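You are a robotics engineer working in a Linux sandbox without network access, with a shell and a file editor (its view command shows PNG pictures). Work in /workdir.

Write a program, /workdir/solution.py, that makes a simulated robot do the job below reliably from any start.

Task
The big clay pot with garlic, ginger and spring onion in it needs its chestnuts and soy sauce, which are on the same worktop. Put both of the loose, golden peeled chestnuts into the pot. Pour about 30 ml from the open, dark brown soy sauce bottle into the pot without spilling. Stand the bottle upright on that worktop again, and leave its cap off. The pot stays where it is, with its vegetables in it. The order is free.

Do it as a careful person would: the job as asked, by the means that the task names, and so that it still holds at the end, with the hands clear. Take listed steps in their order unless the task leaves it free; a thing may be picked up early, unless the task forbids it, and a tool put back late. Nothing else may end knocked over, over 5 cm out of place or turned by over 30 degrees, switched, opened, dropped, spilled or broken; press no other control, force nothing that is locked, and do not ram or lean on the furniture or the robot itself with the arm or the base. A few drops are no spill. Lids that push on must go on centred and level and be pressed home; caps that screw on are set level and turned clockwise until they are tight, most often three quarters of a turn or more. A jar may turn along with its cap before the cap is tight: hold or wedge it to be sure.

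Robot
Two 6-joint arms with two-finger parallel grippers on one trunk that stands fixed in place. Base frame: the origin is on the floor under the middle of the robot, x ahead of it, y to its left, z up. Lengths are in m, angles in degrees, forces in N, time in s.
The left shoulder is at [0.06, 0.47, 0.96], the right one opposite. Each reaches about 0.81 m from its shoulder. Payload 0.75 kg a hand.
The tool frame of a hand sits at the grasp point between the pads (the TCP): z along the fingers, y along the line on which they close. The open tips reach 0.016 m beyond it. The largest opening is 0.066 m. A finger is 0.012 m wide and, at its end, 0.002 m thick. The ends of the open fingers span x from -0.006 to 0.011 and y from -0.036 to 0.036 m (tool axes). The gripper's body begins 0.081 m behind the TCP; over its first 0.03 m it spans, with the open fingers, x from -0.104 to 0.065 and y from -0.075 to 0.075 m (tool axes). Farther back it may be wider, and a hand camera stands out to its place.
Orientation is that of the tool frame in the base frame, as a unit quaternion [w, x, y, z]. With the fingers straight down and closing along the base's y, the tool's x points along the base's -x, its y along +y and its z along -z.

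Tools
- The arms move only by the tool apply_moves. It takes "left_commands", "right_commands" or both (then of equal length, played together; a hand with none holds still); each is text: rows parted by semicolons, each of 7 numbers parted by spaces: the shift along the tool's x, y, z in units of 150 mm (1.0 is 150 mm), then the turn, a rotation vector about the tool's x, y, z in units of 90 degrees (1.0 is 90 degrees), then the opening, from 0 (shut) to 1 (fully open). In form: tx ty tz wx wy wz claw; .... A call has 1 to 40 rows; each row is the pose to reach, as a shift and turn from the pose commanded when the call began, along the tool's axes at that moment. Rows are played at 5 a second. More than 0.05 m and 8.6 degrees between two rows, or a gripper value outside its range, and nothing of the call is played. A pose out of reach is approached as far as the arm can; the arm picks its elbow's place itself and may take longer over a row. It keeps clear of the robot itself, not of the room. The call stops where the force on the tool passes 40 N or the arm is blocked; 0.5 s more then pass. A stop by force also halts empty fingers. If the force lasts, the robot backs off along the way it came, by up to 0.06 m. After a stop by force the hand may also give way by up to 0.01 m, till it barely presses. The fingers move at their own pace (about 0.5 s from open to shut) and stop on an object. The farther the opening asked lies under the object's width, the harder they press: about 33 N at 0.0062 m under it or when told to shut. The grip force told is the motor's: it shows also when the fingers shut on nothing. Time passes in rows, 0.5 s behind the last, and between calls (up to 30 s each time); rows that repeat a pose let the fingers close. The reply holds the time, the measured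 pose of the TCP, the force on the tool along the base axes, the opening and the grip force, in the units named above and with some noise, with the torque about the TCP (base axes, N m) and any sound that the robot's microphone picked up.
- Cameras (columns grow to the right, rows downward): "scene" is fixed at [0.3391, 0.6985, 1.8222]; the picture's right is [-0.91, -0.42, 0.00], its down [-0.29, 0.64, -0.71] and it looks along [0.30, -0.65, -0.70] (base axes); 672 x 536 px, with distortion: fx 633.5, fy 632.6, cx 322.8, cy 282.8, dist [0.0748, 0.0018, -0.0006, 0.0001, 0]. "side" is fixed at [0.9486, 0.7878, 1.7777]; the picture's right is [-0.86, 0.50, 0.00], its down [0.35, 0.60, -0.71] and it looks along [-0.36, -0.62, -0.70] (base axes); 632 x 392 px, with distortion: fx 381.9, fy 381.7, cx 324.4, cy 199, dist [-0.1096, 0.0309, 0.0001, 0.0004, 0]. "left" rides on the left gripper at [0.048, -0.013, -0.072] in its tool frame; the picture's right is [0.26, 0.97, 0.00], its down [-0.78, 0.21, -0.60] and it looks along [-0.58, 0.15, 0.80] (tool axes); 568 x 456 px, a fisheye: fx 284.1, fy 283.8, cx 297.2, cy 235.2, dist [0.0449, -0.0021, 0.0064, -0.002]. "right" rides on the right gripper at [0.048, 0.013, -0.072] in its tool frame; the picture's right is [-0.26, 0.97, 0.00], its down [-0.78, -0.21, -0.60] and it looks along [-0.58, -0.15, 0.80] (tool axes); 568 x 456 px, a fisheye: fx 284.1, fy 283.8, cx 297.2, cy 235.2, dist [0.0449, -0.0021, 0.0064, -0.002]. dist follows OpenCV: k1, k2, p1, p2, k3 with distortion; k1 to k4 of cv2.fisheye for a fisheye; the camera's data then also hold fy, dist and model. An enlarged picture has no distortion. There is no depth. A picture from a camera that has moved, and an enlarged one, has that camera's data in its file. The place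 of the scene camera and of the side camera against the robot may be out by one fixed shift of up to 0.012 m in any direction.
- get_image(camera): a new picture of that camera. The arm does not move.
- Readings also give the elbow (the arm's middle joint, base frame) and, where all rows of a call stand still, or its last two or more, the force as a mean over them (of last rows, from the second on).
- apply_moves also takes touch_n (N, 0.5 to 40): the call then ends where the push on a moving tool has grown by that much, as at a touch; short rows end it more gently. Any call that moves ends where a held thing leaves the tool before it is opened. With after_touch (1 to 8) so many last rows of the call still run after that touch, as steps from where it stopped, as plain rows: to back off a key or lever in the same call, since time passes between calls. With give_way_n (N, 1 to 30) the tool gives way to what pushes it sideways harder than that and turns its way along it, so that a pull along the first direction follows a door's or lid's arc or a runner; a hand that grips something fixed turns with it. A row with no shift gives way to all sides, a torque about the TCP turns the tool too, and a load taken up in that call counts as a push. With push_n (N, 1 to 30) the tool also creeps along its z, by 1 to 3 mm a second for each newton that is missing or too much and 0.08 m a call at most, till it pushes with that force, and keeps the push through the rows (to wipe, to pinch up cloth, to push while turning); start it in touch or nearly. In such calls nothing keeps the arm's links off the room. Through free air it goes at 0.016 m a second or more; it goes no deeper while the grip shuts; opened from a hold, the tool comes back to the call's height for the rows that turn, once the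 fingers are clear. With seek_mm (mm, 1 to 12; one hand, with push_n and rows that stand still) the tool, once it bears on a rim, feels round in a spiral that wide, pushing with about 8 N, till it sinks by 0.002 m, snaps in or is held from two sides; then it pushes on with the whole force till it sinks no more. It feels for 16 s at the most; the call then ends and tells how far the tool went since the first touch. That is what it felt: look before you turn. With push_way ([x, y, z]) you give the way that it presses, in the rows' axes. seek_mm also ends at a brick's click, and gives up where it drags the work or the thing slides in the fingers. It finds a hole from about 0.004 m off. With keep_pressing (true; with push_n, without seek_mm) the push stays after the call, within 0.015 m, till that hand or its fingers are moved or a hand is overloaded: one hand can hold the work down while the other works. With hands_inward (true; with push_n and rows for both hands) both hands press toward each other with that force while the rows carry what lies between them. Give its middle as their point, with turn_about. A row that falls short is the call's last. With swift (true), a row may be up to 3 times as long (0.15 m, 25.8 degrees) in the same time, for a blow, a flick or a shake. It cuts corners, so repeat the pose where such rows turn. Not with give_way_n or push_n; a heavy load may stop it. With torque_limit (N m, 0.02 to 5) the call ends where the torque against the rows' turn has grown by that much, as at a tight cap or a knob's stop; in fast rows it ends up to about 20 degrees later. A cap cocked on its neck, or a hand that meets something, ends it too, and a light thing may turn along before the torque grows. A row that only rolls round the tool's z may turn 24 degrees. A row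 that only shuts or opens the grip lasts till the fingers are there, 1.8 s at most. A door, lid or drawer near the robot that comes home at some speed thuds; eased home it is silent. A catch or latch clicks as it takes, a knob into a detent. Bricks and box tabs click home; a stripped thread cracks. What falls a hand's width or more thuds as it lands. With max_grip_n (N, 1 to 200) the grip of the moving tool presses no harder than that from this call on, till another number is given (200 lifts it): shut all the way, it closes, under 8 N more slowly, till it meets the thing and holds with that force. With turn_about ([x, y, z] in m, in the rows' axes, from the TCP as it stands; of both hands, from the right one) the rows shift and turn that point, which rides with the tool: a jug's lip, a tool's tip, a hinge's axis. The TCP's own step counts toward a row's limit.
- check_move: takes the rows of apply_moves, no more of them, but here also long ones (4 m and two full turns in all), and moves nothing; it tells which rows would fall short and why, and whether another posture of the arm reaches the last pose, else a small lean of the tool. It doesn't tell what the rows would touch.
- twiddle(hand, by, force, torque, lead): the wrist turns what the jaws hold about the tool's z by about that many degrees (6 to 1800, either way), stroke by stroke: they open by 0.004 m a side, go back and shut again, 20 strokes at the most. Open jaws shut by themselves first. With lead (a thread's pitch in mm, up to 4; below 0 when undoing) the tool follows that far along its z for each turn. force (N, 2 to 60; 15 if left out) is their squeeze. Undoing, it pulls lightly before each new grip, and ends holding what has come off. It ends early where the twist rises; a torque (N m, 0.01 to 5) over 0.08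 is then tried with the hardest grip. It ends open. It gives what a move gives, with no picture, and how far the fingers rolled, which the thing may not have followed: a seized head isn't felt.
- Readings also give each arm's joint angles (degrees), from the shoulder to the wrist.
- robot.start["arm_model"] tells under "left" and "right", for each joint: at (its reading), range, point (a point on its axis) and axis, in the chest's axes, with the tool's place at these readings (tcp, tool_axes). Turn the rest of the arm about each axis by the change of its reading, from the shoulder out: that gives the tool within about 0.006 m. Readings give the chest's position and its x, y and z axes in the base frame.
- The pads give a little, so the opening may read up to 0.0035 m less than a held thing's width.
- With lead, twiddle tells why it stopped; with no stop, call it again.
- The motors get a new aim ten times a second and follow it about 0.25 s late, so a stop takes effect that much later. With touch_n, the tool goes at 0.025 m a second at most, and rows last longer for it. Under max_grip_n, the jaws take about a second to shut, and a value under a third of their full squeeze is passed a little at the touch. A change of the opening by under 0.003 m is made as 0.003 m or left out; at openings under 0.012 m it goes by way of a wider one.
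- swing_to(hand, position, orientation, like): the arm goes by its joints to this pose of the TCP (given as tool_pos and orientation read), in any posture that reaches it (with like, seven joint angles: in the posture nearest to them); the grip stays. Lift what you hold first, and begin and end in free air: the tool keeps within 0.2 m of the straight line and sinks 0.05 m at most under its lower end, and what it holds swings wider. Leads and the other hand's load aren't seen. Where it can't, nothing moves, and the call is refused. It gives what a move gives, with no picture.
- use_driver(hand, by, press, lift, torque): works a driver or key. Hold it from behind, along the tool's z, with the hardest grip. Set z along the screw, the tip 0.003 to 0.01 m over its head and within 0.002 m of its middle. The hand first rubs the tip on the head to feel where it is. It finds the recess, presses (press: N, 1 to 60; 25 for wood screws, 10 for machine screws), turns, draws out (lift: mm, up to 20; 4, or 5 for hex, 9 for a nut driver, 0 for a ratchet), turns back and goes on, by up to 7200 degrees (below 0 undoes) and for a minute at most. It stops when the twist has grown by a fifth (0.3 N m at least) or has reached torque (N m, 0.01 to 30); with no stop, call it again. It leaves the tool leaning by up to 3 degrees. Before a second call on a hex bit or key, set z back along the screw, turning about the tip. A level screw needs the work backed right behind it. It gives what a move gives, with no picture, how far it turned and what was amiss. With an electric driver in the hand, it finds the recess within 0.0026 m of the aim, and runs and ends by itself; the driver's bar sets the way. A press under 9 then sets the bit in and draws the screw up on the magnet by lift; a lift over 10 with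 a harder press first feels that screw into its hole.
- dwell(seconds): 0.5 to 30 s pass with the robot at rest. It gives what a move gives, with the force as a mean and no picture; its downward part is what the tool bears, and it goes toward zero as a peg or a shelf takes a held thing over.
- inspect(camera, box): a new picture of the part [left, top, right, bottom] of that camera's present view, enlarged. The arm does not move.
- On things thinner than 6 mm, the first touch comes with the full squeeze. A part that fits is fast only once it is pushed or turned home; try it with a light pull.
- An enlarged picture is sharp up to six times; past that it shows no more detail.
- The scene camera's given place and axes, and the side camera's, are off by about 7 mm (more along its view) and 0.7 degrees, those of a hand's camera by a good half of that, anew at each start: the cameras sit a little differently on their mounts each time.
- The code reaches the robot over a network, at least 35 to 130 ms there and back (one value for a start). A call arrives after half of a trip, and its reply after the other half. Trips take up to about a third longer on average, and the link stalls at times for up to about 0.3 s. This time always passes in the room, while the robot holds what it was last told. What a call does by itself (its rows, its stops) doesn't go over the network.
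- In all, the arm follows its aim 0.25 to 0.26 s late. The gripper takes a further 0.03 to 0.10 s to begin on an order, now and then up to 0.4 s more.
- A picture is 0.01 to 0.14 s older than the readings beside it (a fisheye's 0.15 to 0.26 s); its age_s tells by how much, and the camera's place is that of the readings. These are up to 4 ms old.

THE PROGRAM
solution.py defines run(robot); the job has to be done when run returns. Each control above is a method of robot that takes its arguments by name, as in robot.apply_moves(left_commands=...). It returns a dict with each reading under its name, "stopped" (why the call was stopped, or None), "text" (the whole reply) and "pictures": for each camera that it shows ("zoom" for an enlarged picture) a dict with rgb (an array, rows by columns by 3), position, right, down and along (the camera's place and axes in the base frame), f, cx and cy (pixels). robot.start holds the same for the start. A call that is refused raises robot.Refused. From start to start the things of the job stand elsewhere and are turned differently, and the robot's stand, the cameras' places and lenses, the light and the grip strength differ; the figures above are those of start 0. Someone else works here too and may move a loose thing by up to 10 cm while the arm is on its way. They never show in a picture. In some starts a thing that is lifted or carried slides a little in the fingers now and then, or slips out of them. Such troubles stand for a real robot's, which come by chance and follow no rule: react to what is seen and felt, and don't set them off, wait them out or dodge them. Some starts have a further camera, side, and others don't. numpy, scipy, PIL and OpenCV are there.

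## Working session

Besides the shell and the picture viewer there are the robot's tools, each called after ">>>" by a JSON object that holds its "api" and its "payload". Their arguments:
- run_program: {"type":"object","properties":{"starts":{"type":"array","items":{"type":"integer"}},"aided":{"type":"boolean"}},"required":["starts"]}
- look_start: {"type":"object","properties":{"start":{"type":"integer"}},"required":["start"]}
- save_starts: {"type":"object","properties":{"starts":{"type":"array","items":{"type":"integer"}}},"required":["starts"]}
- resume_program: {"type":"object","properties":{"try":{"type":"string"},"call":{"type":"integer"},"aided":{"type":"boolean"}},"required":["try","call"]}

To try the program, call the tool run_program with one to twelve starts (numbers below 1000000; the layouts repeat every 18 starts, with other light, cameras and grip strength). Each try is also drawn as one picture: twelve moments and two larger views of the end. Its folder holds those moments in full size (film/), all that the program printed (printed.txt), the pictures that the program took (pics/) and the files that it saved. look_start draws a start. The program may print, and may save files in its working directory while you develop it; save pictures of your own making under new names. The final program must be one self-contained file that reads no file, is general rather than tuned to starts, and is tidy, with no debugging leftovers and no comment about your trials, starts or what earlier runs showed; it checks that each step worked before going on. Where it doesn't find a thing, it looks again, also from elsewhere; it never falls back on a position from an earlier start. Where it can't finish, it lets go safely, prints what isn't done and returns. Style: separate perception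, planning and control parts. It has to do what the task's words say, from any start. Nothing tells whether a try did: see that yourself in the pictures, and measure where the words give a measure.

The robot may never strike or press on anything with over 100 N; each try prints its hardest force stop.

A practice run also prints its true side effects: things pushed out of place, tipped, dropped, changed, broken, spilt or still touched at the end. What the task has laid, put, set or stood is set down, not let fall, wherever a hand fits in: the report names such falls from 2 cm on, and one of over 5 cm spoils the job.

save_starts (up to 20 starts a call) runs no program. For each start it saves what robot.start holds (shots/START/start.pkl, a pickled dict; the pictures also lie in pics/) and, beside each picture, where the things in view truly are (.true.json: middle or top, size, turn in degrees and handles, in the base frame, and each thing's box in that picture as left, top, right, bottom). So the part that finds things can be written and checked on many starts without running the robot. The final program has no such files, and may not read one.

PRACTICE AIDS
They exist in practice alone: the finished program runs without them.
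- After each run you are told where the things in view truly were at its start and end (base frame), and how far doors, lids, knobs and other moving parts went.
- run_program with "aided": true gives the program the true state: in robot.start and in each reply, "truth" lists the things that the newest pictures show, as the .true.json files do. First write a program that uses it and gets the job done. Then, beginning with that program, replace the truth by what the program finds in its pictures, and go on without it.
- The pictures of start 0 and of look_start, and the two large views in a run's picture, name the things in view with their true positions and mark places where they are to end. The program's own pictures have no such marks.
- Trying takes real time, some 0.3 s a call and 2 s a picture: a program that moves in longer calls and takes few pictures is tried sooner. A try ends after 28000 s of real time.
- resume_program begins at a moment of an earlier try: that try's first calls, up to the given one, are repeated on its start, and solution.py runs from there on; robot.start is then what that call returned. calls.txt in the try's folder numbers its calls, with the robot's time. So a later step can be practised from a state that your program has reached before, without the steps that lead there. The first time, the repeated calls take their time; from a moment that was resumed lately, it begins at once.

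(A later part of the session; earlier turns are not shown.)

>>> {"api": "run_program", "payload": {"starts": [5004,5005,5006,5007,5008,5009,5010,5011,5012,5013,5014,5015]}}

```text
start 5004: the program ran to its end; ended at 297 s after 427 calls; force stops 1, the hardest at 40 N; side effects: none; picture: runs/037_start5004/film.png
truly, at the start (base frame, m): peeled chestnut middle [0.569, 0.232, 0.921], turned 56.0 degrees; clay pot middle [0.62, -0.08, 0.965], turned 180.0 degrees; peeled chestnut middle [0.637, 0.15, 0.921], turned 43.0 degrees; soy sauce bottle middle [0.661, -0.32, 1.004], turned -67.0 degrees; sink unit worktop top [0.808, -0.067, 0.91], turned -90.0 degrees; front left burner knob middle [0.413, -0.504, 0.866], turned to 0.0 degrees (shut 0.0, open 270.0); rear left burner knob middle [0.413, -0.621, 0.866], turned to 0.0 degrees (shut 0.0, open 270.0); medium burner cap middle [0.598, -0.528, 0.918], turned -180.0 degrees; oven dial middle [0.413, -0.758, 0.866], turned to 0.0 degrees (shut 0.0, open 270.0)
truly, at the end (base frame, m): peeled chestnut middle [0.651, -0.088, 0.938], turned -151.0 degrees; clay pot middle [0.62, -0.08, 0.965], turned 180.0 degrees; peeled chestnut middle [0.635, -0.027, 0.931], turned 110.0 degrees; soy sauce bottle middle [0.666, -0.319, 1.004], turned -67.0 degrees; sink unit worktop top [0.808, -0.067, 0.91], turned -90.0 degrees; front left burner knob middle [0.413, -0.504, 0.866], turned to 0.0 degrees (shut 0.0, open 270.0); rear left burner knob middle [0.413, -0.621, 0.866], turned to 0.0 degrees (shut 0.0, open 270.0); medium burner cap middle [0.598, -0.528, 0.918], turned -180.0 degrees; oven dial middle [0.413, -0.758, 0.866], turned to 0.0 degrees (shut 0.0, open 270.0)
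truly, parts that move: front left burner knob turns from 0 (shut) to 270 (open) degrees: 0 at the start, 0 to 0 on the way, 0 at the end; rear left burner knob turns from 0 (shut) to 270 (open) degrees: 0 at the start, 0 to 0 on the way, 0 at the end; oven dial turns from 0 (shut) to 270 (open) degrees: 0 at the start, 0 to 0 on the way, 0 at the end; kettle switch turns from 0 (shut) to 14 (open) degrees: 0 at the start, 0 to 0 on the way, 0 at the end; kettle lid turns from 0 (shut) to 82 (open) degrees: -0 at the start, -0 to -0 on the way, -0 at the end
chestnut: the right arm stopped in row 1 (right hand): the held thing left the tool; the commanded pose is now the measured one
about 26 ml of sauce poured
Done.

start 5005: the program ran to its end; ended at 350 s after 408 calls; force stops 0; side effects: none; picture: runs/037_start5005/film.png
truly, at the start (base frame, m): peeled chestnut middle [0.634, 0.285, 0.921], turned 86.0 degrees; clay pot middle [0.629, 0.032, 0.965], turned 170.0 degrees; peeled chestnut middle [0.571, 0.323, 0.921], turned -150.0 degrees; soy sauce bottle middle [0.533, -0.24, 1.004], turned 81.0 degrees; rear left burner knob middle [0.413, -0.521, 0.866], turned to 0.0 degrees (shut 0.0, open 270.0); front left burner knob middle [0.413, -0.404, 0.866], turned to 0.0 degrees (shut 0.0, open 270.0); oven dial middle [0.413, -0.658, 0.866], turned to 0.0 degrees (shut 0.0, open 270.0); medium burner cap middle [0.598, -0.428, 0.918], turned -180.0 degrees
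truly, at the end (base frame, m): peeled chestnut middle [0.629, 0.001, 0.934], turned 96.0 degrees; clay pot middle [0.629, 0.032, 0.965], turned 170.0 degrees; peeled chestnut middle [0.636, 0.032, 0.932], turned 152.0 degrees; soy sauce bottle middle [0.538, -0.235, 1.004], turned 80.0 degrees; rear left burner knob middle [0.413, -0.521, 0.866], turned to 0.0 degrees (shut 0.0, open 270.0); front left burner knob middle [0.413, -0.404, 0.866], turned to 0.0 degrees (shut 0.0, open 270.0); oven dial middle [0.413, -0.658, 0.866], turned to 0.0 degrees (shut 0.0, open 270.0); medium burner cap middle [0.598, -0.428, 0.918], turned -180.0 degrees
truly, parts that move: rear left burner knob turns from 0 (shut) to 270 (open) degrees: 0 at the start, 0 to 0 on the way, 0 at the end; front left burner knob turns from 0 (shut) to 270 (open) degrees: 0 at the start, 0 to 0 on the way, 0 at the end; oven dial turns from 0 (shut) to 270 (open) degrees: 0 at the start, 0 to 0 on the way, 0 at the end
about 32 ml of sauce poured
Done.

start 5006: the program ran to its end; ended at 281 s after 394 calls; force stops 0; side effects: none; picture: runs/037_start5006/film.png
truly, at the start (base frame, m): peeled chestnut middle [0.613, 0.232, 0.921], turned 166.0 degrees; clay pot middle [0.636, -0.081, 0.965], turned -6.0 degrees; peeled chestnut middle [0.611, 0.18, 0.921], turned 98.0 degrees; soy sauce bottle middle [0.617, -0.33, 1.004], turned -175.0 degrees; sink unit worktop top [0.808, -0.067, 0.91], turned -90.0 degrees; front left burner knob middle [0.413, -0.504, 0.866], turned to 0.0 degrees (shut 0.0, open 270.0); rear left burner knob middle [0.413, -0.621, 0.866], turned to 0.0 degrees (shut 0.0, open 270.0); medium burner cap middle [0.598, -0.528, 0.918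], turned -180.0 degrees; oven dial middle [0.413, -0.758, 0.866], turned to 0.0 degrees (shut 0.0, open 270.0)
truly, at the end (base frame, m): peeled chestnut middle [0.68, -0.077, 0.932], turned 102.0 degrees; clay pot middle [0.636, -0.081, 0.965], turned -6.0 degrees; peeled chestnut middle [0.643, -0.048, 0.931], turned 175.0 degrees; soy sauce bottle middle [0.62, -0.331, 1.004], turned -176.0 degrees; sink unit worktop top [0.808, -0.067, 0.91], turned -90.0 degrees; front left burner knob middle [0.413, -0.504, 0.866], turned to 0.0 degrees (shut 0.0, open 270.0); rear left burner knob middle [0.413, -0.621, 0.866], turned to 0.0 degrees (shut 0.0, open 270.0); medium burner cap middle [0.598, -0.528, 0.918], turned -180.0 degrees; oven dial middle [0.413, -0.758, 0.866], turned to 0.0 degrees (shut 0.0, open 270.0)
truly, parts that move: front left burner knob turns from 0 (shut) to 270 (open) degrees: 0 at the start, 0 to 0 on the way, 0 at the end; rear left burner knob turns from 0 (shut) to 270 (open) degrees: 0 at the start, 0 to 0 on the way, 0 at the end; oven dial turns from 0 (shut) to 270 (open) degrees: 0 at the start, 0 to 0 on the way, 0 at the end; kettle switch turns from 0 (shut) to 14 (open) degrees: 0 at the start, 0 to 0 on the way, 0 at the end
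about 28 ml of sauce poured
Done.

start 5007: the program ran to its end; ended at 222 s after 394 calls; force stops 0; side effects: none; picture: runs/037_start5007/film.png
truly, at the start (base frame, m): peeled chestnut middle [0.65, 0.319, 0.921], turned -70.0 degrees; clay pot middle [0.632, 0.061, 0.965], turned 174.0 degrees; peeled chestnut middle [0.514, 0.337, 0.921], turned -139.0 degrees; soy sauce bottle middle [0.669, -0.192, 1.004], turned -157.0 degrees; sink unit worktop top [0.808, 0.033, 0.91], turned -90.0 degrees; rear left burner knob middle [0.413, -0.521, 0.866], turned to 0.0 degrees (shut 0.0, open 270.0); front left burner knob middle [0.413, -0.404, 0.866], turned to 0.0 degrees (shut 0.0, open 270.0); oven dial middle [0.413, -0.658, 0.866], turned to 0.0 degrees (shut 0.0, open 270.0); medium burner cap middle [0.598, -0.428, 0.918], turned -180.0 degrees
truly, at the end (base frame, m): peeled chestnut middle [0.656, 0.089, 0.932], turned -61.0 degrees; clay pot middle [0.632, 0.061, 0.965], turned 174.0 degrees; peeled chestnut middle [0.626, 0.028, 0.932], turned -151.0 degrees; soy sauce bottle middle [0.672, -0.19, 1.004], turned -159.0 degrees; sink unit worktop top [0.808, 0.033, 0.91], turned -90.0 degrees; rear left burner knob middle [0.413, -0.521, 0.866], turned to 0.0 degrees (shut 0.0, open 270.0); front left burner knob middle [0.413, -0.404, 0.866], turned to 0.0 degrees (shut 0.0, open 270.0); oven dial middle [0.413, -0.658, 0.866], turned to 0.0 degrees (shut 0.0, open 270.0); medium burner cap middle [0.598, -0.428, 0.918], turned -180.0 degrees; rear right burner knob middle [0.413, -0.795, 0.866], turned to 0.0 degrees (shut 0.0, open 270.0)
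truly, parts that move: rear left burner knob turns from 0 (shut) to 270 (open) degrees: 0 at the start, 0 to 0 on the way, 0 at the end; front left burner knob turns from 0 (shut) to 270 (open) degrees: 0 at the start, 0 to 0 on the way, 0 at the end; oven dial turns from 0 (shut) to 270 (open) degrees: 0 at the start, 0 to 0 on the way, 0 at the end; kettle switch turns from 0 (shut) to 14 (open) degrees: 0 at the start, 0 to 0 on the way, 0 at the end; kettle lid turns from 0 (shut) to 82 (open) degrees: -0 at the start, -0 to -0 on the way, -0 at the end; rear right burner knob turns from 0 (shut) to 270 (open) degrees: 0 at the start, 0 to 0 on the way, 0 at the end
sauce: the controller broke the call off; the robot may have moved
about 32 ml of sauce poured
Done.

start 5008: the program ran to its end; ended at 231 s after 360 calls; force stops 0; side effects: none; picture: runs/037_start5008/film.png
truly, at the start (base frame, m): peeled chestnut middle [0.575, 0.329, 0.921], turned 51.0 degrees; clay pot middle [0.62, 0.02, 0.965], turned 180.0 degrees; peeled chestnut middle [0.658, 0.301, 0.921], turned -107.0 degrees; soy sauce bottle middle [0.559, -0.244, 1.004], turned -115.0 degrees; sink unit worktop top [0.808, 0.033, 0.91], turned -90.0 degrees; rear left burner knob middle [0.413, -0.521, 0.866], turned to 0.0 degrees (shut 0.0, open 270.0); front left burner knob middle [0.413, -0.404, 0.866], turned to 0.0 degrees (shut 0.0, open 270.0); oven dial middle [0.413, -0.658, 0.866], turned to 0.0 degrees (shut 0.0, open 270.0); medium burner cap middle [0.598, -0.428, 0.918], turned -180.0 degrees; garlic clove middle [0.576, 0.076, 0.926], turned 111.0 degrees; ginger slice middle [0.57, 0.051, 0.924], turned 180.0 degrees; ginger slice middle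 [0.607, 0.109, 0.935], turned 169.0 degrees; spring onion piece middle [0.557, 0.017, 0.926], turned -113.0 degrees; spring onion piece middle [0.568, 0.028, 0.927], turned -107.0 degrees; spring onion piece middle [0.607, 0.09, 0.931], turned 5.0 degrees; spring onion piece middle [0.585, 0.037, 0.928], turned 61.0 degrees
truly, at the end (base frame, m): peeled chestnut middle [0.628, 0.028, 0.932], turned 62.0 degrees; clay pot middle [0.62, 0.02, 0.965], turned 180.0 degrees; peeled chestnut middle [0.615, -0.008, 0.932], turned -96.0 degrees; soy sauce bottle middle [0.56, -0.238, 1.004], turned -113.0 degrees; sink unit worktop top [0.808, 0.033, 0.91], turned -90.0 degrees; rear left burner knob middle [0.413, -0.521, 0.866], turned to 0.0 degrees (shut 0.0, open 270.0); front left burner knob middle [0.413, -0.404, 0.866], turned to 0.0 degrees (shut 0.0, open 270.0); oven dial middle [0.413, -0.658, 0.866], turned to 0.0 degrees (shut 0.0, open 270.0); medium burner cap middle [0.598, -0.428, 0.918], turned -180.0 degrees; garlic clove middle [0.562, 0.076, 0.926], turned -138.0 degrees; spring onion piece middle [0.539, 0.015, 0.927], turned 83.0 degrees; spring onion piece middle [0.57, 0.066, 0.929], turned -168.0 degrees; ginger slice middle [0.579, 0.059, 0.923], turned -136.0 degrees; ginger slice middle [0.601, 0.097, 0.928], turned 152.0 degrees; spring onion piece middle [0.562, 0.021, 0.925], turned -56.0 degrees; spring onion piece middle [0.573, 0.029, 0.927], turned 116.0 degrees
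truly, parts that move: rear left burner knob turns from 0 (shut) to 270 (open) degrees: 0 at the start, 0 to 0 on the way, 0 at the end; front left burner knob turns from 0 (shut) to 270 (open) degrees: 0 at the start, 0 to 0 on the way, 0 at the end; oven dial turns from 0 (shut) to 270 (open) degrees: 0 at the start, 0 to 0 on the way, 0 at the end; kettle switch turns from 0 (shut) to 14 (open) degrees: 0 at the start, 0 to 0 on the way, 0 at the end
about 31 ml of sauce poured
Done.

start 5009: the program ran to its end; ended at 221 s after 315 calls; force stops 0; side effects: none; picture: runs/037_start5009/film.png
truly, at the start (base frame, m): peeled chestnut middle [0.535, 0.253, 0.921], turned 109.0 degrees; clay pot middle [0.62, 0.02, 0.965], turned 180.0 degrees; peeled chestnut middle [0.553, 0.325, 0.921], turned 29.0 degrees; soy sauce bottle middle [0.683, -0.241, 1.004], turned -110.0 degrees; sink unit worktop top [0.808, 0.033, 0.91], turned -90.0 degrees; rear left burner knob middle [0.413, -0.521, 0.866], turned to 0.0 degrees (shut 0.0, open 270.0); front left burner knob middle [0.413, -0.404, 0.866], turned to 0.0 degrees (shut 0.0, open 270.0); oven dial middle [0.413, -0.658, 0.866], turned to 0.0 degrees (shut 0.0, open 270.0); medium burner cap middle [0.598, -0.428, 0.918], turned -180.0 degrees
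truly, at the end (base frame, m): peeled chestnut middle [0.619, -0.005, 0.932], turned 78.0 degrees; clay pot middle [0.62, 0.02, 0.965], turned 180.0 degrees; peeled chestnut middle [0.652, 0.036, 0.935], turned 43.0 degrees; soy sauce bottle middle [0.686, -0.24, 1.004], turned -110.0 degrees; sink unit worktop top [0.808, 0.033, 0.91], turned -90.0 degrees; rear left burner knob middle [0.413, -0.521, 0.866], turned to 0.0 degrees (shut 0.0, open 270.0); front left burner knob middle [0.413, -0.404, 0.866], turned to 0.0 degrees (shut 0.0, open 270.0); oven dial middle [0.413, -0.658, 0.866], turned to 0.0 degrees (shut 0.0, open 270.0); medium burner cap middle [0.598, -0.428, 0.918], turned -180.0 degrees; rear right burner knob middle [0.413, -0.795, 0.866], turned to 0.0 degrees (shut 0.0, open 270.0)
truly, parts that move: rear left burner knob turns from 0 (shut) to 270 (open) degrees: 0 at the start, 0 to 0 on the way, 0 at the end; front left burner knob turns from 0 (shut) to 270 (open) degrees: 0 at the start, 0 to 0 on the way, 0 at the end; oven dial turns from 0 (shut) to 270 (open) degrees: 0 at the start, 0 to 0 on the way, 0 at the end; kettle switch turns from 0 (shut) to 14 (open) degrees: 0 at the start, 0 to 0 on the way, 0 at the end; kettle lid turns from 0 (shut) to 82 (open) degrees: -0 at the start, -0 to -0 on the way, -0 at the end; rear right burner knob turns from 0 (shut) to 270 (open) degrees: 0 at the start, 0 to 0 on the way, 0 at the end
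about 29 ml of sauce poured
Done.

start 5010: the program ran to its end; ended at 223 s after 433 calls; force stops 0; side effects: none; picture: runs/037_start5010/film.png
truly, at the start (base frame, m): peeled chestnut middle [0.542, 0.3, 0.921], turned -16.0 degrees; clay pot middle [0.62, 0.02, 0.965], turned 180.0 degrees; peeled chestnut middle [0.651, 0.276, 0.921], turned 65.0 degrees; soy sauce bottle middle [0.522, -0.208, 1.004], turned -3.0 degrees; sink unit worktop top [0.808, 0.033, 0.91], turned -90.0 degrees; rear left burner knob middle [0.413, -0.521, 0.866], turned to 0.0 degrees (shut 0.0, open 270.0); front left burner knob middle [0.413, -0.404, 0.866], turned to 0.0 degrees (shut 0.0, open 270.0); oven dial middle [0.413, -0.658, 0.866], turned to 0.0 degrees (shut 0.0, open 270.0); medium burner cap middle [0.598, -0.428, 0.918], turned -180.0 degrees; garlic clove middle [0.576, 0.076, 0.926], turned 111.0 degrees; ginger slice middle [0.57, 0.051, 0.924], turned 180.0 degrees; spring onion piece middle [0.557, 0.017, 0.926], turned -113.0 degrees; ginger slice middle [0.607, 0.109, 0.935], turned 169.0 degrees; spring onion piece middle [0.568, 0.028, 0.927], turned -107.0 degrees; spring onion piece middle [0.607, 0.09, 0.931], turned 5.0 degrees; spring onion piece middle [0.585, 0.037, 0.928], turned 61.0 degrees
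truly, at the end (base frame, m): peeled chestnut middle [0.67, 0.044, 0.933], turned -41.0 degrees; clay pot middle [0.62, 0.02, 0.965], turned 180.0 degrees; peeled chestnut middle [0.618, -0.012, 0.932], turned 61.0 degrees; soy sauce bottle middle [0.523, -0.206, 1.004], turned -2.0 degrees; sink unit worktop top [0.808, 0.033, 0.91], turned -90.0 degrees; rear left burner knob middle [0.413, -0.521, 0.866], turned to 0.0 degrees (shut 0.0, open 270.0); front left burner knob middle [0.413, -0.404, 0.866], turned to 0.0 degrees (shut 0.0, open 270.0); oven dial middle [0.413, -0.658, 0.866], turned to 0.0 degrees (shut 0.0, open 270.0); medium burner cap middle [0.598, -0.428, 0.918], turned -180.0 degrees; garlic clove middle [0.574, 0.085, 0.926], turned 177.0 degrees; spring onion piece middle [0.559, 0.035, 0.93], turned 110.0 degrees; spring onion piece middle [0.547, 0.013, 0.929], turned -83.0 degrees; spring onion piece middle [0.556, 0.015, 0.925], turned 51.0 degrees; ginger slice middle [0.573, 0.045, 0.923], turned 138.0 degrees; spring onion piece middle [0.592, 0.066, 0.933], turned 92.0 degrees; spring onion piece middle [0.604, 0.063, 0.933], turned 89.0 degrees
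truly, parts that move: rear left burner knob turns from 0 (shut) to 270 (open) degrees: 0 at the start, 0 to 0 on the way, 0 at the end; front left burner knob turns from 0 (shut) to 270 (open) degrees: 0 at the start, 0 to 0 on the way, 0 at the end; oven dial turns from 0 (shut) to 270 (open) degrees: 0 at the start, 0 to 0 on the way, 0 at the end; kettle switch turns from 0 (shut) to 14 (open) degrees: 0 at the start, 0 to 0 on the way, 0 at the end
about 29 ml of sauce poured
Done.

start 5011: the program ran to its end; ended at 238 s after 265 calls; force stops 0; side effects: none; picture: runs/037_start5011/film.png
truly, at the start (base frame, m): peeled chestnut middle [0.6, 0.302, 0.921], turned 155.0 degrees; clay pot middle [0.62, 0.02, 0.965], turned 180.0 degrees; peeled chestnut middle [0.52, 0.289, 0.921], turned 154.0 degrees; soy sauce bottle middle [0.537, -0.219, 1.004], turned -74.0 degrees; sink unit worktop top [0.808, 0.033, 0.91], turned -90.0 degrees; rear left burner knob middle [0.413, -0.521, 0.866], turned to 0.0 degrees (shut 0.0, open 270.0); front left burner knob middle [0.413, -0.404, 0.866], turned to 0.0 degrees (shut 0.0, open 270.0); oven dial middle [0.413, -0.658, 0.866], turned to 0.0 degrees (shut 0.0, open 270.0); medium burner cap middle [0.598, -0.428, 0.918], turned -180.0 degrees; garlic clove middle [0.576, 0.076, 0.926], turned 111.0 degrees; ginger slice middle [0.57, 0.051, 0.924], turned 180.0 degrees; spring onion piece middle [0.557, 0.017, 0.926], turned -113.0 degrees; ginger slice middle [0.607, 0.109, 0.935], turned 169.0 degrees; spring onion piece middle [0.568, 0.028, 0.927], turned -107.0 degrees; spring onion piece middle [0.607, 0.09, 0.931], turned 5.0 degrees; spring onion piece middle [0.585,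 0.037, 0.928], turned 61.0 degrees
truly, at the end (base frame, m): peeled chestnut middle [0.613, -0.016, 0.932], turned 131.0 degrees; clay pot middle [0.62, 0.02, 0.965], turned 180.0 degrees; peeled chestnut middle [0.667, 0.034, 0.932], turned 135.0 degrees; soy sauce bottle middle [0.538, -0.22, 1.004], turned -74.0 degrees; sink unit worktop top [0.808, 0.033, 0.91], turned -90.0 degrees; rear left burner knob middle [0.413, -0.521, 0.866], turned to 0.0 degrees (shut 0.0, open 270.0); front left burner knob middle [0.413, -0.404, 0.866], turned to 0.0 degrees (shut 0.0, open 270.0); oven dial middle [0.413, -0.658, 0.866], turned to 0.0 degrees (shut 0.0, open 270.0); medium burner cap middle [0.598, -0.428, 0.918], turned -180.0 degrees; spring onion piece middle [0.538, 0.029, 0.926], turned -97.0 degrees; spring onion piece middle [0.543, 0.027, 0.931], turned -54.0 degrees; ginger slice middle [0.554, 0.052, 0.927], turned 39.0 degrees; spring onion piece middle [0.588, 0.087, 0.93], turned 16.0 degrees; garlic clove middle [0.575, 0.071, 0.925], turned 4.0 degrees; ginger slice middle [0.6, 0.098, 0.929], turned 152.0 degrees; spring onion piece middle [0.574, 0.016, 0.925], turned 86.0 degrees
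truly, parts that move: rear left burner knob turns from 0 (shut) to 270 (open) degrees: 0 at the start, 0 to 0 on the way, 0 at the end; front left burner knob turns from 0 (shut) to 270 (open) degrees: 0 at the start, 0 to 0 on the way, 0 at the end; oven dial turns from 0 (shut) to 270 (open) degrees: 0 at the start, 0 to 0 on the way, 0 at the end
about 28 ml of sauce poured
Done.

start 5012: the program ran to its end; ended at 228 s after 220 calls; force stops 0; side effects: none; picture: runs/037_start5012/film.png
truly, at the start (base frame, m): peeled chestnut middle [0.619, 0.352, 0.921], turned 167.0 degrees; clay pot middle [0.62, 0.07, 0.965], turned 180.0 degrees; peeled chestnut middle [0.556, 0.388, 0.921], turned -39.0 degrees; soy sauce bottle middle [0.638, -0.184, 1.004], turned -40.0 degrees; sink unit worktop top [0.808, 0.083, 0.91], turned -90.0 degrees; rear left burner knob middle [0.413, -0.471, 0.866], turned to 0.0 degrees (shut 0.0, open 270.0); front left burner knob middle [0.413, -0.354, 0.866], turned to 0.0 degrees (shut 0.0, open 270.0); oven dial middle [0.413, -0.608, 0.866], turned to 0.0 degrees (shut 0.0, open 270.0); medium burner cap middle [0.598, -0.378, 0.918], turned -180.0 degrees; garlic clove middle [0.576, 0.126, 0.926], turned 111.0 degrees; ginger slice middle [0.57, 0.101, 0.924], turned 180.0 degrees; spring onion piece middle [0.557, 0.067, 0.926], turned -113.0 degrees; rear right burner knob middle [0.413, -0.745, 0.866], turned to 0.0 degrees (shut 0.0, open 270.0); spring onion piece middle [0.568, 0.078, 0.927], turned -107.0 degrees; ginger slice middle [0.607, 0.159, 0.935], turned 169.0 degrees; spring onion piece middle [0.607, 0.14, 0.931], turned 5.0 degrees
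truly, at the end (base frame, m): peeled chestnut middle [0.622, 0.039, 0.932], turned 122.0 degrees; clay pot middle [0.62, 0.07, 0.965], turned 180.0 degrees; peeled chestnut middle [0.649, 0.09, 0.935], turned -40.0 degrees; soy sauce bottle middle [0.641, -0.181, 1.004], turned -41.0 degrees; sink unit worktop top [0.808, 0.083, 0.91], turned -90.0 degrees; rear left burner knob middle [0.413, -0.471, 0.866], turned to 0.0 degrees (shut 0.0, open 270.0); front left burner knob middle [0.413, -0.354, 0.866], turned to 0.0 degrees (shut 0.0, open 270.0); oven dial middle [0.413, -0.608, 0.866], turned to 0.0 degrees (shut 0.0, open 270.0); medium burner cap middle [0.598, -0.378, 0.918], turned -180.0 degrees; spring onion piece middle [0.558, 0.114, 0.926], turned 47.0 degrees; rear right burner knob middle [0.413, -0.745, 0.866], turned to 0.0 degrees (shut 0.0, open 270.0); ginger slice middle [0.57, 0.088, 0.923], turned 165.0 degrees; garlic clove middle [0.576, 0.11, 0.925], turned 162.0 degrees; spring onion piece middle [0.588, 0.116, 0.929], turned -50.0 degrees; spring onion piece middle [0.566, 0.056, 0.925], turned 148.0 degrees; spring onion piece middle [0.565, 0.042, 0.928], turned -50.0 degrees
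truly, parts that move: rear left burner knob turns from 0 (shut) to 270 (open) degrees: 0 at the start, 0 to 0 on the way, 0 at the end; front left burner knob turns from 0 (shut) to 270 (open) degrees: 0 at the start, 0 to 0 on the way, 0 at the end; oven dial turns from 0 (shut) to 270 (open) degrees: 0 at the start, 0 to 0 on the way, 0 at the end; rear right burner knob turns from 0 (shut) to 270 (open) degrees: 0 at the start, 0 to 0 on the way, 0 at the end; kettle switch turns from 0 (shut) to 14 (open) degrees: 0 at the start, 0 to 0 on the way, 0 at the end
about 31 ml of sauce poured
Done.

start 5013: the program ran to its end; ended at 233 s after 326 calls; force stops 0; side effects: none; picture: runs/037_start5013/film.png
truly, at the start (base frame, m): peeled chestnut middle [0.563, 0.282, 0.921], turned 140.0 degrees; clay pot middle [0.62, 0.02, 0.965], turned 180.0 degrees; peeled chestnut middle [0.636, 0.303, 0.921], turned -25.0 degrees; soy sauce bottle middle [0.627, -0.248, 1.004], turned 7.0 degrees; sink unit worktop top [0.808, 0.033, 0.91], turned -90.0 degrees; rear left burner knob middle [0.413, -0.521, 0.866], turned to 0.0 degrees (shut 0.0, open 270.0); front left burner knob middle [0.413, -0.404, 0.866], turned to 0.0 degrees (shut 0.0, open 270.0); oven dial middle [0.413, -0.658, 0.866], turned to 0.0 degrees (shut 0.0, open 270.0); medium burner cap middle [0.598, -0.428, 0.918], turned -180.0 degrees
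truly, at the end (base frame, m): peeled chestnut middle [0.657, 0.022, 0.939], turned 152.0 degrees; clay pot middle [0.62, 0.02, 0.965], turned -180.0 degrees; peeled chestnut middle [0.618, -0.013, 0.932], turned -52.0 degrees; soy sauce bottle middle [0.629, -0.245, 1.004], turned 7.0 degrees; sink unit worktop top [0.808, 0.033, 0.91], turned -90.0 degrees; rear left burner knob middle [0.413, -0.521, 0.866], turned to 0.0 degrees (shut 0.0, open 270.0); front left burner knob middle [0.413, -0.404, 0.866], turned to 0.0 degrees (shut 0.0, open 270.0); oven dial middle [0.413, -0.658, 0.866], turned to 0.0 degrees (shut 0.0, open 270.0); medium burner cap middle [0.598, -0.428, 0.918], turned -180.0 degrees; rear right burner knob middle [0.413, -0.795, 0.866], turned to 0.0 degrees (shut 0.0, open 270.0)
truly, parts that move: rear left burner knob turns from 0 (shut) to 270 (open) degrees: 0 at the start, 0 to 0 on the way, 0 at the end; front left burner knob turns from 0 (shut) to 270 (open) degrees: 0 at the start, 0 to 0 on the way, 0 at the end; oven dial turns from 0 (shut) to 270 (open) degrees: 0 at the start, 0 to 0 on the way, 0 at the end; kettle switch turns from 0 (shut) to 14 (open) degrees: 0 at the start, 0 to 0 on the way, 0 at the end; rear right burner knob turns from 0 (shut) to 270 (open) degrees: 0 at the start, 0 to 0 on the way, 0 at the end
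about 30 ml of sauce poured
Done.

start 5014: the program ran to its end; ended at 230 s after 312 calls; force stops 0; side effects: none; picture: runs/037_start5014/film.png
truly, at the start (base frame, m): peeled chestnut middle [0.601, 0.301, 0.921], turned -139.0 degrees; clay pot middle [0.62, 0.02, 0.965], turned 180.0 degrees; peeled chestnut middle [0.532, 0.288, 0.921], turned -31.0 degrees; soy sauce bottle middle [0.665, -0.223, 1.004], turned -154.0 degrees; sink unit worktop top [0.808, 0.033, 0.91], turned -90.0 degrees; rear left burner knob middle [0.413, -0.521, 0.866], turned to 0.0 degrees (shut 0.0, open 270.0); front left burner knob middle [0.413, -0.404, 0.866], turned to 0.0 degrees (shut 0.0, open 270.0); oven dial middle [0.413, -0.658, 0.866], turned to 0.0 degrees (shut 0.0, open 270.0); medium burner cap middle [0.598, -0.428, 0.918], turned -180.0 degrees
truly, at the end (base frame, m): peeled chestnut middle [0.612, -0.011, 0.932], turned 179.0 degrees; clay pot middle [0.62, 0.02, 0.965], turned 180.0 degrees; peeled chestnut middle [0.632, 0.032, 0.933], turned -42.0 degrees; soy sauce bottle middle [0.67, -0.22, 1.004], turned -143.0 degrees; sink unit worktop top [0.808, 0.033, 0.91], turned -90.0 degrees; rear left burner knob middle [0.413, -0.521, 0.866], turned to 0.0 degrees (shut 0.0, open 270.0); front left burner knob middle [0.413, -0.404, 0.866], turned to 0.0 degrees (shut 0.0, open 270.0); oven dial middle [0.413, -0.658, 0.866], turned to 0.0 degrees (shut 0.0, open 270.0); medium burner cap middle [0.598, -0.428, 0.918], turned -180.0 degrees; rear right burner knob middle [0.413, -0.795, 0.866], turned to 0.0 degrees (shut 0.0, open 270.0)
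truly, parts that move: rear left burner knob turns from 0 (shut) to 270 (open) degrees: 0 at the start, 0 to 0 on the way, 0 at the end; front left burner knob turns from 0 (shut) to 270 (open) degrees: 0 at the start, 0 to 0 on the way, 0 at the end; oven dial turns from 0 (shut) to 270 (open) degrees: 0 at the start, 0 to 0 on the way, 0 at the end; kettle switch turns from 0 (shut) to 14 (open) degrees: 0 at the start, 0 to 0 on the way, 0 at the end; kettle lid turns from 0 (shut) to 82 (open) degrees: -0 at the start, -0 to -0 on the way, -0 at the end; rear right burner knob turns from 0 (shut) to 270 (open) degrees: 0 at the start, 0 to 0 on the way, 0 at the end
sauce: the controller broke the call off; the robot may have moved
about 27 ml of sauce poured
Done.

start 5015: the program ran to its end; ended at 237 s after 298 calls; force stops 0; side effects: none; picture: runs/037_start5015/film.png
truly, at the start (base frame, m): peeled chestnut middle [0.537, 0.271, 0.921], turned -154.0 degrees; clay pot middle [0.62, 0.02, 0.965], turned 180.0 degrees; peeled chestnut middle [0.647, 0.272, 0.921], turned -11.0 degrees; soy sauce bottle middle [0.608, -0.247, 1.004], turned -15.0 degrees; sink unit worktop top [0.808, 0.033, 0.91], turned -90.0 degrees; rear left burner knob middle [0.413, -0.521, 0.866], turned to 0.0 degrees (shut 0.0, open 270.0); front left burner knob middle [0.413, -0.404, 0.866], turned to 0.0 degrees (shut 0.0, open 270.0); oven dial middle [0.413, -0.658, 0.866], turned to 0.0 degrees (shut 0.0, open 270.0); medium burner cap middle [0.598, -0.428, 0.918], turned -180.0 degrees; garlic clove middle [0.576, 0.076, 0.926], turned 111.0 degrees; ginger slice middle [0.57, 0.051, 0.924], turned 180.0 degrees; ginger slice middle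 [0.607, 0.109, 0.935], turned 169.0 degrees; spring onion piece middle [0.557, 0.017, 0.926], turned -113.0 degrees; spring onion piece middle [0.568, 0.028, 0.927], turned -107.0 degrees; spring onion piece middle [0.607, 0.09, 0.931], turned 5.0 degrees; spring onion piece middle [0.585, 0.037, 0.928], turned 61.0 degrees
truly, at the end (base frame, m): peeled chestnut middle [0.637, 0.04, 0.932], turned -175.0 degrees; clay pot middle [0.62, 0.02, 0.965], turned 180.0 degrees; peeled chestnut middle [0.624, -0.017, 0.932], turned -10.0 degrees; soy sauce bottle middle [0.611, -0.246, 1.004], turned -15.0 degrees; sink unit worktop top [0.808, 0.033, 0.91], turned -90.0 degrees; front left burner knob middle [0.413, -0.404, 0.866], turned to 0.0 degrees (shut 0.0, open 270.0); rear left burner knob middle [0.413, -0.521, 0.866], turned to 0.0 degrees (shut 0.0, open 270.0); oven dial middle [0.413, -0.658, 0.866], turned to 0.0 degrees (shut 0.0, open 270.0); medium burner cap middle [0.598, -0.428, 0.918], turned -180.0 degrees; ginger slice middle [0.549, 0.033, 0.928], turned -86.0 degrees; spring onion piece middle [0.56, 0.046, 0.929], turned 105.0 degrees; spring onion piece middle [0.585, 0.068, 0.935], turned -87.0 degrees; spring onion piece middle [0.59, 0.084, 0.93], turned 26.0 degrees; spring onion piece middle [0.588, 0.073, 0.928], turned 21.0 degrees; spring onion piece middle [0.546, -0.004, 0.928], turned -53.0 degrees; ginger slice middle [0.606, 0.098, 0.928], turned 151.0 degrees
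truly, parts that move: rear left burner knob turns from 0 (shut) to 270 (open) degrees: 0 at the start, 0 to 0 on the way, 0 at the end; front left burner knob turns from 0 (shut) to 270 (open) degrees: 0 at the start, 0 to 0 on the way, 0 at the end; oven dial turns from 0 (shut) to 270 (open) degrees: 0 at the start, 0 to 0 on the way, 0 at the end; rear right burner knob turns from 0 (shut) to 270 (open) degrees: 0 at the start, 0 to 0 on the way, 0 at the end; kettle switch turns from 0 (shut) to 14 (open) degrees: 0 at the start, 0 to 0 on the way, 0 at the end
sauce: the controller broke the call off; the robot may have moved
about 29 ml of sauce poured
Done.
```

```bash
cd /workdir; grep -H "rest wall" runs/037*/log.txt | sed 's/Pose.*rest//' | cut -c1-100; grep -c thud runs/037*/log.txt | tr '\n' ' '; for s in 5007 5014 5015; do echo; echo $s; grep -n -B4 -A5 "== stand" runs/037_start$s/log.txt | cut -c1-190; grep -n -A2 -B2 dwell runs/037_start$s/calls.txt | cut -c1-200;  grep -n "broke" runs/037_start$s/*.txt | cut -c1-200; done
```

```text
runs/037_start5004/log.txt: #408 t264.5 r n0  wall 234
runs/037_start5005/log.txt: #245 t195.9 r n0  wall 112
runs/037_start5005/log.txt: #390 t311.4 r n0  wall 330
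runs/037_start5006/log.txt: #375 t249.3 r n0  wall 418
runs/037_start5008/log.txt: #342 t196.4 r n0  wall 172
runs/037_start5009/log.txt: #296 t188.3 r n0  wall 292
runs/037_start5010/log.txt: #411 t187.4 r n0  wall 92
runs/037_start5011/log.txt: #247 t202.9 r n0  wall 231
runs/037_start5012/log.txt: #201 t194.8 r n0  wall 454
runs/037_start5013/log.txt: #307 t200.1 r n0  wall 291
runs/037_start5004/log.txt:0 runs/037_start5005/log.txt:1 runs/037_start5006/log.txt:0 runs/037_start5007/log.txt:0 runs/037_start5008/log.txt:1 runs/037_start5009/log.txt:1 runs/037_start5010/log.txt:0 runs/037_start5011/log.txt:0 runs/037_start5012/log.txt:0 runs/037_start5013/log.txt:0 runs/037_start5014/log.txt:0 runs/037_start5015/log.txt:0 
5007
241-    seen 23.5 model 26.0 burst 27.0 max 7.00 n48 poured 0.0 veg z 
242- #366 t162.4 r n1 Pose([ 0.661  -0.0866  1.0851] y12 p6) err [  1.   2. -15.] [-1.5  0.2 -0.8] F [-6. -7. -2.] w 0.049 g32 q [ 40  39  60 -91  27   6] T88.83 
243-    seen 24.7 model 30.4 burst 30.1 max 1.19 n2 poured 0.0 veg z 
244- #369 t163.9 r n4 Pose([ 0.6611 -0.0866  1.0855] y12 p6) err [  1.   2. -14.] [-1.3  0.3 -0.5] F [-1. -1. -1.] w 0.049 g32 q [ 40  39  60 -91  27  15] T80.87 
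245:== stand right (Body([ 0.6725 -0.1796  0.9089] ax [0. 0.]), Pose([ 0.6757 -0.1747  0.9902] y25 p15), Pose([ 0.6746 -0.172   0.9877] y26 p15), 0, 15) wall 2390
246- #370 t182.0 r n10 Pose([ 0.6531 -0.0969  1.1002] y12 p13) err [  6.   8. -51.] [-3.1  3.1 -1.8] F [  2.   3. -12.] w 0.049 g31 q [ 40  36  59 -68  29  22] T50.67 
247- #371 t185.8 r n16 Pose([ 0.6453 -0.1941  1.1557] y26 p30) err [ 10.   7. -44.] [ 0.1  4.4 -0.2] F [ 8.  5. -9.] w 0.049 g32 q [25 24 57  2 40  0] T15.18 
248- #372 get_image right
249-    refind_held (Body([ 0.0815 -0.0002  0.0125] [-0.97   0.001 -0.243]), 0.6957) 
250- #373 t188.8 r n11 Pose([ 0.6678 -0.1818  1.0822] y25 p11) err [ 0. -0. -9.] [0.1 1.4 0.2] F [1. 1. 4.] w 0.049 g32 q [26 27 79  0 -3  2] T3.06 
runs/037_start5007/log.txt:258:PRINT sauce: the controller broke the call off; the robot may have moved
runs/037_start5007/printed.txt:1:sauce: the controller broke the call off; the robot may have moved

5014
239-    seen 21.5 model 18.0 burst 21.3 max 7.06 n34 poured 0.0 veg z 
240- #274 t169.1 r n1 Pose([ 0.6524 -0.1041  1.0736] y12 p19) err [  2.   1. -15.] [-1.4  0.3 -0.6] F [-6. -5. -3.] w 0.0495 g22 q [ 39  36  60 -62  30 -28] T86.45 
241-    seen 27.4 model 27.0 burst 30.2 max 9.21 n11 poured 0.0 veg z 
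242- #286 t171.8 r n4 Pose([ 0.6524 -0.1037  1.0736] y12 p19) err [  2.   2. -15.] [-1.4  0.3 -0.8] F [ 4.  6. -0.] w 0.0495 g22 q [ 39  36  60 -62  30 -20] T79.21 
243:== stand right (Body([ 0.6646 -0.1979  0.912 ] ax [0. 0.]), Pose([ 0.6682 -0.193   0.9928] y25 p14), Pose([ 0.6676 -0.1961  0.9893] y24 p15), 0, 15) wall 2201
244- #287 t187.4 r n10 Pose([ 0.6425 -0.1135  1.0997] y11 p21) err [  7.   7. -49.] [-3.1  2.8 -2.1] F [ 8.  7. -9.] w 0.0495 g22 q [ 39  33  59 -53  34   2] T51.02 
245- #288 t191.2 r n16 Pose([ 0.6546 -0.2004  1.1563] y25 p30) err [ 12.   6. -48.] [-0.   4.7 -0.2] F [  3.   2. -12.] w 0.0495 g22 q [24 26 54 -1 42 -2] T13.88 
246- #289 get_image right
247-    refind_held (Body([ 0.0796 -0.0003  0.0167] [-0.959  0.004 -0.284]), 0.6893) 
248- #290 t194.3 r n11 Pose([ 0.6644 -0.2025  1.0632] y25 p15) err [  5.   2. -33.] [0.1 3.4 0. ] F [16. 11. -3.] w 0.0495 g22 q [ 24  25  82 -17  -1  14] T1.39 
runs/037_start5014/log.txt:257:PRINT sauce: the controller broke the call off; the robot may have moved
runs/037_start5014/printed.txt:1:sauce: the controller broke the call off; the robot may have moved

5015
249-    seen 31.0 model 22.7 burst 27.9 max 3.09 n8 poured 0.0 veg z 
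250- #269 t178.1 r n1 Pose([ 0.6647 -0.1258  1.0774] y10 p19) err [  1.   2. -17.] [-1.7  0.4 -0.6] F [-8. -6. -3.] w 0.0486 g33 q [ 37  36  60 -57  29 -24] T85.78 
251-    seen 31.5 model 26.3 burst 30.2 max 1.98 n2 poured 0.0 veg z 
252- #272 t179.9 r n4 Pose([ 0.6653 -0.1263  1.0783] y10 p19) err [  2.   1. -16.] [-1.3  0.7 -0.5] F [-6. -6. -3.] w 0.0486 g33 q [ 37  36  60 -58  29 -15] T78.39 
253:== stand right (Body([ 0.616  -0.2636  0.9121] ax [0. 0.]), Pose([ 0.6262 -0.2644  0.9945] y19 p15), Pose([ 0.6266 -0.2627  0.9949] y20 p15), 0, 15) wall 2205
254- #273 t196.3 r n10 Pose([ 0.6534 -0.1337  1.1026] y10 p21) err [  7.   6. -51.] [-3.   3.4 -1.7] F [  4.   1. -10.] w 0.0486 g33 q [ 37  32  59 -48  33   4] T50.82 
255- #274 t200.0 r n15 Pose([ 0.6305 -0.2659  1.1687] y20 p29) err [ 11.   6. -34.] [ 0.3  3.6 -0.1] F [18.  6.  0.] w 0.0486 g33 q [20 15 70  4 35  1] T14.20 
256- #275 get_image right
257-    refind_held (Body([ 0.0823 -0.001   0.0107] [-0.969 -0.007 -0.248]), 0.7213) 
258- #276 t203.2 r n11 Pose([ 0.6176 -0.2611  1.0546] y19 p15) err [  5.   1. -29.] [ 0.4  3.8 -0.1] F [17.  5. -4.] w 0.0486 g33 q [ 21  14 102   6 -11  -2] T0.22 
runs/037_start5015/log.txt:267:PRINT sauce: the controller broke the call off; the robot may have moved
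runs/037_start5015/printed.txt:1:sauce: the controller broke the call off; the robot may have moved
```

```bash
cd /workdir && for s in 5005 5008 5009; do echo $s; grep -n -B3 -A2 "thud" runs/037_start$s/log.txt | cut -c1-190; done; echo; grep -n "seen\|sauce_level\|== " runs/037_start5005/log.txt | tail -62 | cut -c1-110;  grep -n -B12 -A12 "left the tool" runs/037_start5004/log.txt | cut -c1-200 | head -60
```

```text
5005
245- #249 t205.6 r n12 Pose([ 0.5441 -0.2496  1.0574] y24 p12) err [ 1. -0. -1.] [-0.   1.  -0.6] F [ 3. -1.  4.] w 0.0483 g25 q [ 25   4 118   2 -21  -2] T1.83 
246- #250 get_image right
247-    refind_held (Body([ 0.0771 -0.001   0.0088] [-0.972 -0.004 -0.234]), 0.601) (2.1s)
248:   TEXT heard: thud
249- #251 t210.4 r n10 Pose([ 0.5485 -0.2476  1.0011] y24 p13) err [ 1. -1. -2.] [ 0.3  0.8 -0.2] F [3. 0. 4.] w 0.0483 g25 q [ 25  11 120   2 -29  -2] T0.36 
250- #252 t212.3 r n7 Pose([ 0.5503 -0.2461  0.986 ] y24 p11) err [ 3. -1. 17.] [ 0.3 -1.8 -0.4] F [ 1.  1. 13.] w 0.0482 g25 q [ 25  14 121   1 -35  -1] T2.62 
5008
237- #323 t165.1 r n1 Pose([ 0.6583 -0.1143  1.0796] y11 p18) err [  1.   2. -17.] [-1.6  0.2 -0.9] F [-8. -8. -5.] w 0.0487 g33 q [ 38  35  60 -63  28 -19] T85.29 
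238-    seen 24.3 model 30.1 burst 30.2 max 7.06 n17 poured 0.0 veg z 
239- #341 t167.8 r n4 Pose([ 0.6585 -0.1144  1.08  ] y11 p18) err [  1.   2. -17.] [-1.4  0.5 -0.7] F [ 0.  0. -2.] w 0.0487 g33 q [ 38  35  60 -64  28 -11] T77.83 
240:   TEXT heard: thud
241- #342 t196.4 r n0 Pose([ 0.6589 -0.1148  1.0772] y11 p18) err [0 0 0] rest wall 172
242-== stand right (Body([ 0.5473 -0.2246  0.9102] ax [0. 0.]), Pose([ 0.5544 -0.2208  0.9918] y27 p15), Pose([ 0.557  -0.2189  0.9992] y27 p13), 0, 15) wall 2311
5009
238- #302 t200.6 r n10 Pose([ 0.6852 -0.2384  1.0247] y20 p15) err [ 0. -0. -3.] [-0.   0.8 -0.4] F [3. 1. 4.] w 0.049 g30 q [20 29 84 -1 -9  0] T1.13 
239- #303 t202.0 r n4 Pose([ 0.6864 -0.2388  1.0095] y20 p16) err [-1. -0. -7.] [ 0.   1.  -0.2] F [-5. -0.  1.] w 0.049 g30 q [20 30 84  1 -9 -2] T0.23 
240- #304 t204.0 r n7 Pose([ 0.6896 -0.2376  0.9915] y20 p15) err [ 1.  1. 11.] [-0.  -0.6 -0.1] F [2. 1. 9.] w 0.049 g30 q [ 20  33  85   0 -14  -1] T1.59 
241:   TEXT heard: thud
242- #305 t205.8 r n1 Pose([ 0.6896 -0.2378  0.9925] y20 p14) err [ 1.  1. 12.] [-0.1 -1.  -0.2] F [8. 1. 1.] w 0.0658 g0 q [ 20  33  85   0 -14  -1] 
243- #306 t208.2 r n9 Pose([ 0.6051 -0.2696  0.9755] y20 p17) err [  2.   2. -19.] [-0.3  2.2 -0.3] F [17.  6. -6.] w 0.0658 g0 q [ 20  20 109  -1 -23   0] 

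3:== survey left 22 wall 0
12:== survey right 22 wall 12
26:== pick left [0.5779 0.3071 0.9157] wall 29
31:== take left [0.5655 0.3117 0.916 ] axes(y-17 p70) [0.0025 0.     0.011 ] wall 35
54:== lay_down left wall 57
66:== survey left 22 wall 77
79:== pick left [0.6382 0.2597 0.9193] wall 91
83:== take left [0.6297 0.2692 0.917 ] axes(y-50 p70) [0.0025 0.     0.011 ] wall 95
109:== lay_down left wall 118
123:== survey left 22 wall 138
130:== survey right 22 wall 145
137:== survey right 22 wall 152
148:== gauge right Body([ 0.5452 -0.23    0.9075] ax [0. 0.]) wall 167
155:    sauce_level 0.083 
162:    sauce_level 0.0834 
163:== serve right Body([ 0.5397 -0.2461  0.9081] ax [0. 0.]) wall 189
172:== grasp right Body([ 0.5397 -0.2461  0.9081] ax [0. 0.]) wall 202
199:== lift right (Body([ 0.5397 -0.2514  0.903 ] ax [0. 0.]), Pose([ 0.5495 -0.2495  0.9857] y24 p14), Pose([
206:== pour right left wall 260
219:    seen 0.0 model 0.0 burst 0.0 max 0.00 n8 poured 0.0 veg z 
221:    seen 0.0 model 0.0 burst 0.0 max 0.00 n11 poured 0.0 veg z 
223:    seen 0.0 model 0.0 burst 0.0 max 0.00 n9 poured 0.0 veg z 
225:    seen 0.0 model 0.0 burst 0.0 max 0.00 n10 poured 0.0 veg z 
227:    seen 0.0 model 0.0 burst 0.0 max 0.00 n10 poured 0.0 veg z 
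229:    seen 0.0 model 0.0 burst 0.0 max 0.00 n9 poured 0.0 veg z 
231:    seen 10.3 model 8.2 burst 11.0 max 8.25 n31 poured 0.0 veg z 
233:    seen 12.0 model 14.1 burst 15.2 max 3.04 n9 poured 0.0 veg z 
235:    seen 19.9 model 18.2 burst 20.9 max 6.38 n14 poured 0.0 veg z 
237:    seen 27.8 model 26.7 burst 30.2 max 8.92 n16 poured 0.0 veg z 
240:== stand right (Body([ 0.5397 -0.2514  0.903 ] ax [0. 0.]), Pose([ 0.5495 -0.2495  0.9857] y24 p14), Pose(
254:== gauge right Body([ 0.5397 -0.2514  0.903 ] ax [0. 0.]) wall 2192
260:    sauce_level 0.072 
266:    sauce_level 0.072 
267:== serve right Body([ 0.546  -0.2449  0.9049] ax [0. 0.]) wall 2243
276:== grasp right Body([ 0.546  -0.2449  0.9049] ax [0. 0.]) wall 2264
300:== lift right (Body([ 0.5452 -0.2499  0.9102] ax [0. 0.]), Pose([ 0.5536 -0.2485  0.9855] y24 p13), Pose([
307:== pour right left wall 2388
320:    seen 0.0 model 0.0 burst 0.0 max 0.00 n8 poured 23.6 veg z 
322:    seen 0.0 model 0.0 burst 0.0 max 0.00 n11 poured 23.6 veg z 
324:    seen 0.0 model 0.0 burst 0.0 max 0.00 n9 poured 23.6 veg z 
326:    seen 0.0 model 0.0 burst 0.0 max 0.00 n9 poured 23.6 veg z 
328:    seen 0.0 model 0.0 burst 0.0 max 0.00 n9 poured 23.6 veg z 
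330:    seen 0.0 model 0.0 burst 0.0 max 0.00 n9 poured 23.6 veg z 
332:    seen 0.0 model 0.0 burst 0.0 max 0.00 n9 poured 23.6 veg z 
334:    seen 0.0 model 0.0 burst 0.0 max 0.00 n9 poured 23.6 veg z 
336:    seen 0.8 model 0.8 burst 1.1 max 2.92 n9 poured 23.6 veg z 
338:    seen 5.5 model 5.6 burst 6.4 max 5.50 n8 poured 23.6 veg z 
341:== stand right (Body([ 0.5452 -0.2499  0.9102] ax [0. 0.]), Pose([ 0.5536 -0.2485  0.9855] y24 p13), Pose(
354:== gauge right Body([ 0.5452 -0.2499  0.9102] ax [0. 0.]) wall 3637
360:    sauce_level 0.0678 
366:    sauce_level 0.068 
368:== park wall 3664
170- #91 t119.6 l n7 Pose([0.5045 0.0348 1.1991] y-64 p4) err [  8.  -7. -22.] [-2.1 -0.1 -0.3] F [ 16. -14.   3.] w 0.0461 g0 q [-36  16  77 -86  28  -1] 
171- #92 t123.8 l n18 Pose([0.4383 0.3151 1.2569] y-22 p62) err [  7.  -5. -13.] [0.1 1.8 0.1] F [ 1. -1. -8.] w 0.0461 g0 q [-22   2  52   0  98   0] 
172-== lay_down right wall 186
173-    plan_nut_release (Pose([ 0.6213 -0.0516  0.9493] y37 p53), [0.0017 0.0328 0.    ], 0.022) 
174- #93 t127.0 r n13 Pose([ 0.5898 -0.0773  1.0526] y36 p52) err [ 1. -2. -3.] [ 0.4  0.3 -0.4] F [-24. -19.  -5.] w 0.0249 g13 q [37 42 35 -1 66  0] 
175- #94 t127.8 r n1 Pose([ 0.5896 -0.0757  1.0536] y37 p52) err [ 1. -2. -6.] [ 0.5  0.7 -0.4] F [-13. -10.   1.] w 0.0249 g13 q [37 43 34  0 66  0] 
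176- #95 get_image right
177-    refind_pot (Body([ 0.6187 -0.0773  0.9066] ax [0.  0.3]), 0.4968) 
178-    level right Body([ 0.6188 -0.0759  0.907 ] ax [0. 0.]) tilt [ 0.3  0.2 -0. ] in tool [ 24.2 -18.3  68.4]
179-    plan_nut_release (Pose([ 0.6165 -0.0459  0.9503] y37 p53), [0.0014 0.0328 0.    ], 0.022) 
180- #96 t130.0 r n7 Pose([ 0.6083 -0.0524  0.9925] y37 p52) err [ 1. -2. -4.] [ 0.5  1.1 -0.2] F [-15. -12.   0.] w 0.0249 g13 q [37 51 29  0 62  0] 
181- #97 t132.1 r n8 Pose([ 0.6169 -0.0441  0.9558] y38 p52) err [ 1. -0.  2.] [ 0.4  0.  -0.3] F [3. 3. 6.] w 0.0249 g12 q [37 55 30  0 58  0] 
182:   TEXT stopped in row 1 (right hand): the held thing left the tool; the commanded pose is now the measured one
183: #98 t134.3 r n1 Pose([ 0.6177 -0.0445  0.948 ] y37 p53) err [0. 0. 0.] [0. 0. 0.] F [25. 19.  9.] w 0.0 g25 q [37 56 29  0 58  0] stopped in row 1 (right hand): the held thing left the tool; the 
184:PRINT chestnut: the right arm stopped in row 1 (right hand): the held thing left the tool; the commanded pose is now the measured one
185-   TEXT stops so far: 1, the hardest at 40 N stopped in row 4 (right hand): the force on the tool passed its limit at 40 N (the readings are from after the stop); the commanded pose is now the mea
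186- #99 t135.6 r n13 Pose([ 0.6146 -0.0464  0.9646] y38 p52) err [0. 0. 0.] [0. 0. 0.] F [-27. -20.  -8.] w 0.0 g25 q [37 53 32  0 57  0] stopped in row 4 (right hand): the force on the tool passed i
187-   TEXT stops so far: 1, the hardest at 40 N
188- #100 t138.6 r n12 Pose([ 0.5895 -0.0667  1.1147] y37 p37) err [  5.   3. -25.] [ 0.3  2.1 -0.1] F [26. 19. 10.] w 0.0 g26 q [37 32 47 -1 48  0] 
189-== survey left 22 wall 215
190-   TEXT stops so far: 1, the hardest at 40 N
191- #101 t141.3 l n1 Pose([0.4363 0.3162 1.2613] y-22 p61) err [ 5. -4. -9.] [0.  1.5 0. ] F [-4.  1. -4.] w 0.0 g19 q [-22   2  51   0  98   0] 
192-   TEXT stops so far: 1, the hardest at 40 N
193- #102 t142.1 l n1 Pose([0.4363 0.3162 1.2613] y-22 p61) err [ 5. -4. -9.] [0.  1.5 0. ] F [-3.  0. -3.] w 0.0 g18 q [-22   2  51   0  98   0] 
194- #103 get_image left
195-    find_pot (Body([ 0.6234 -0.0747  0.8864] ax [-0.4  0.2]), 0.7712) (0.7s)
196-    level left Body([ 0.6195 -0.0732  0.8833] ax [0. 0.]) tilt [-0.2  0.5  0. ] in tool [-139.  -292.   413.6]
```

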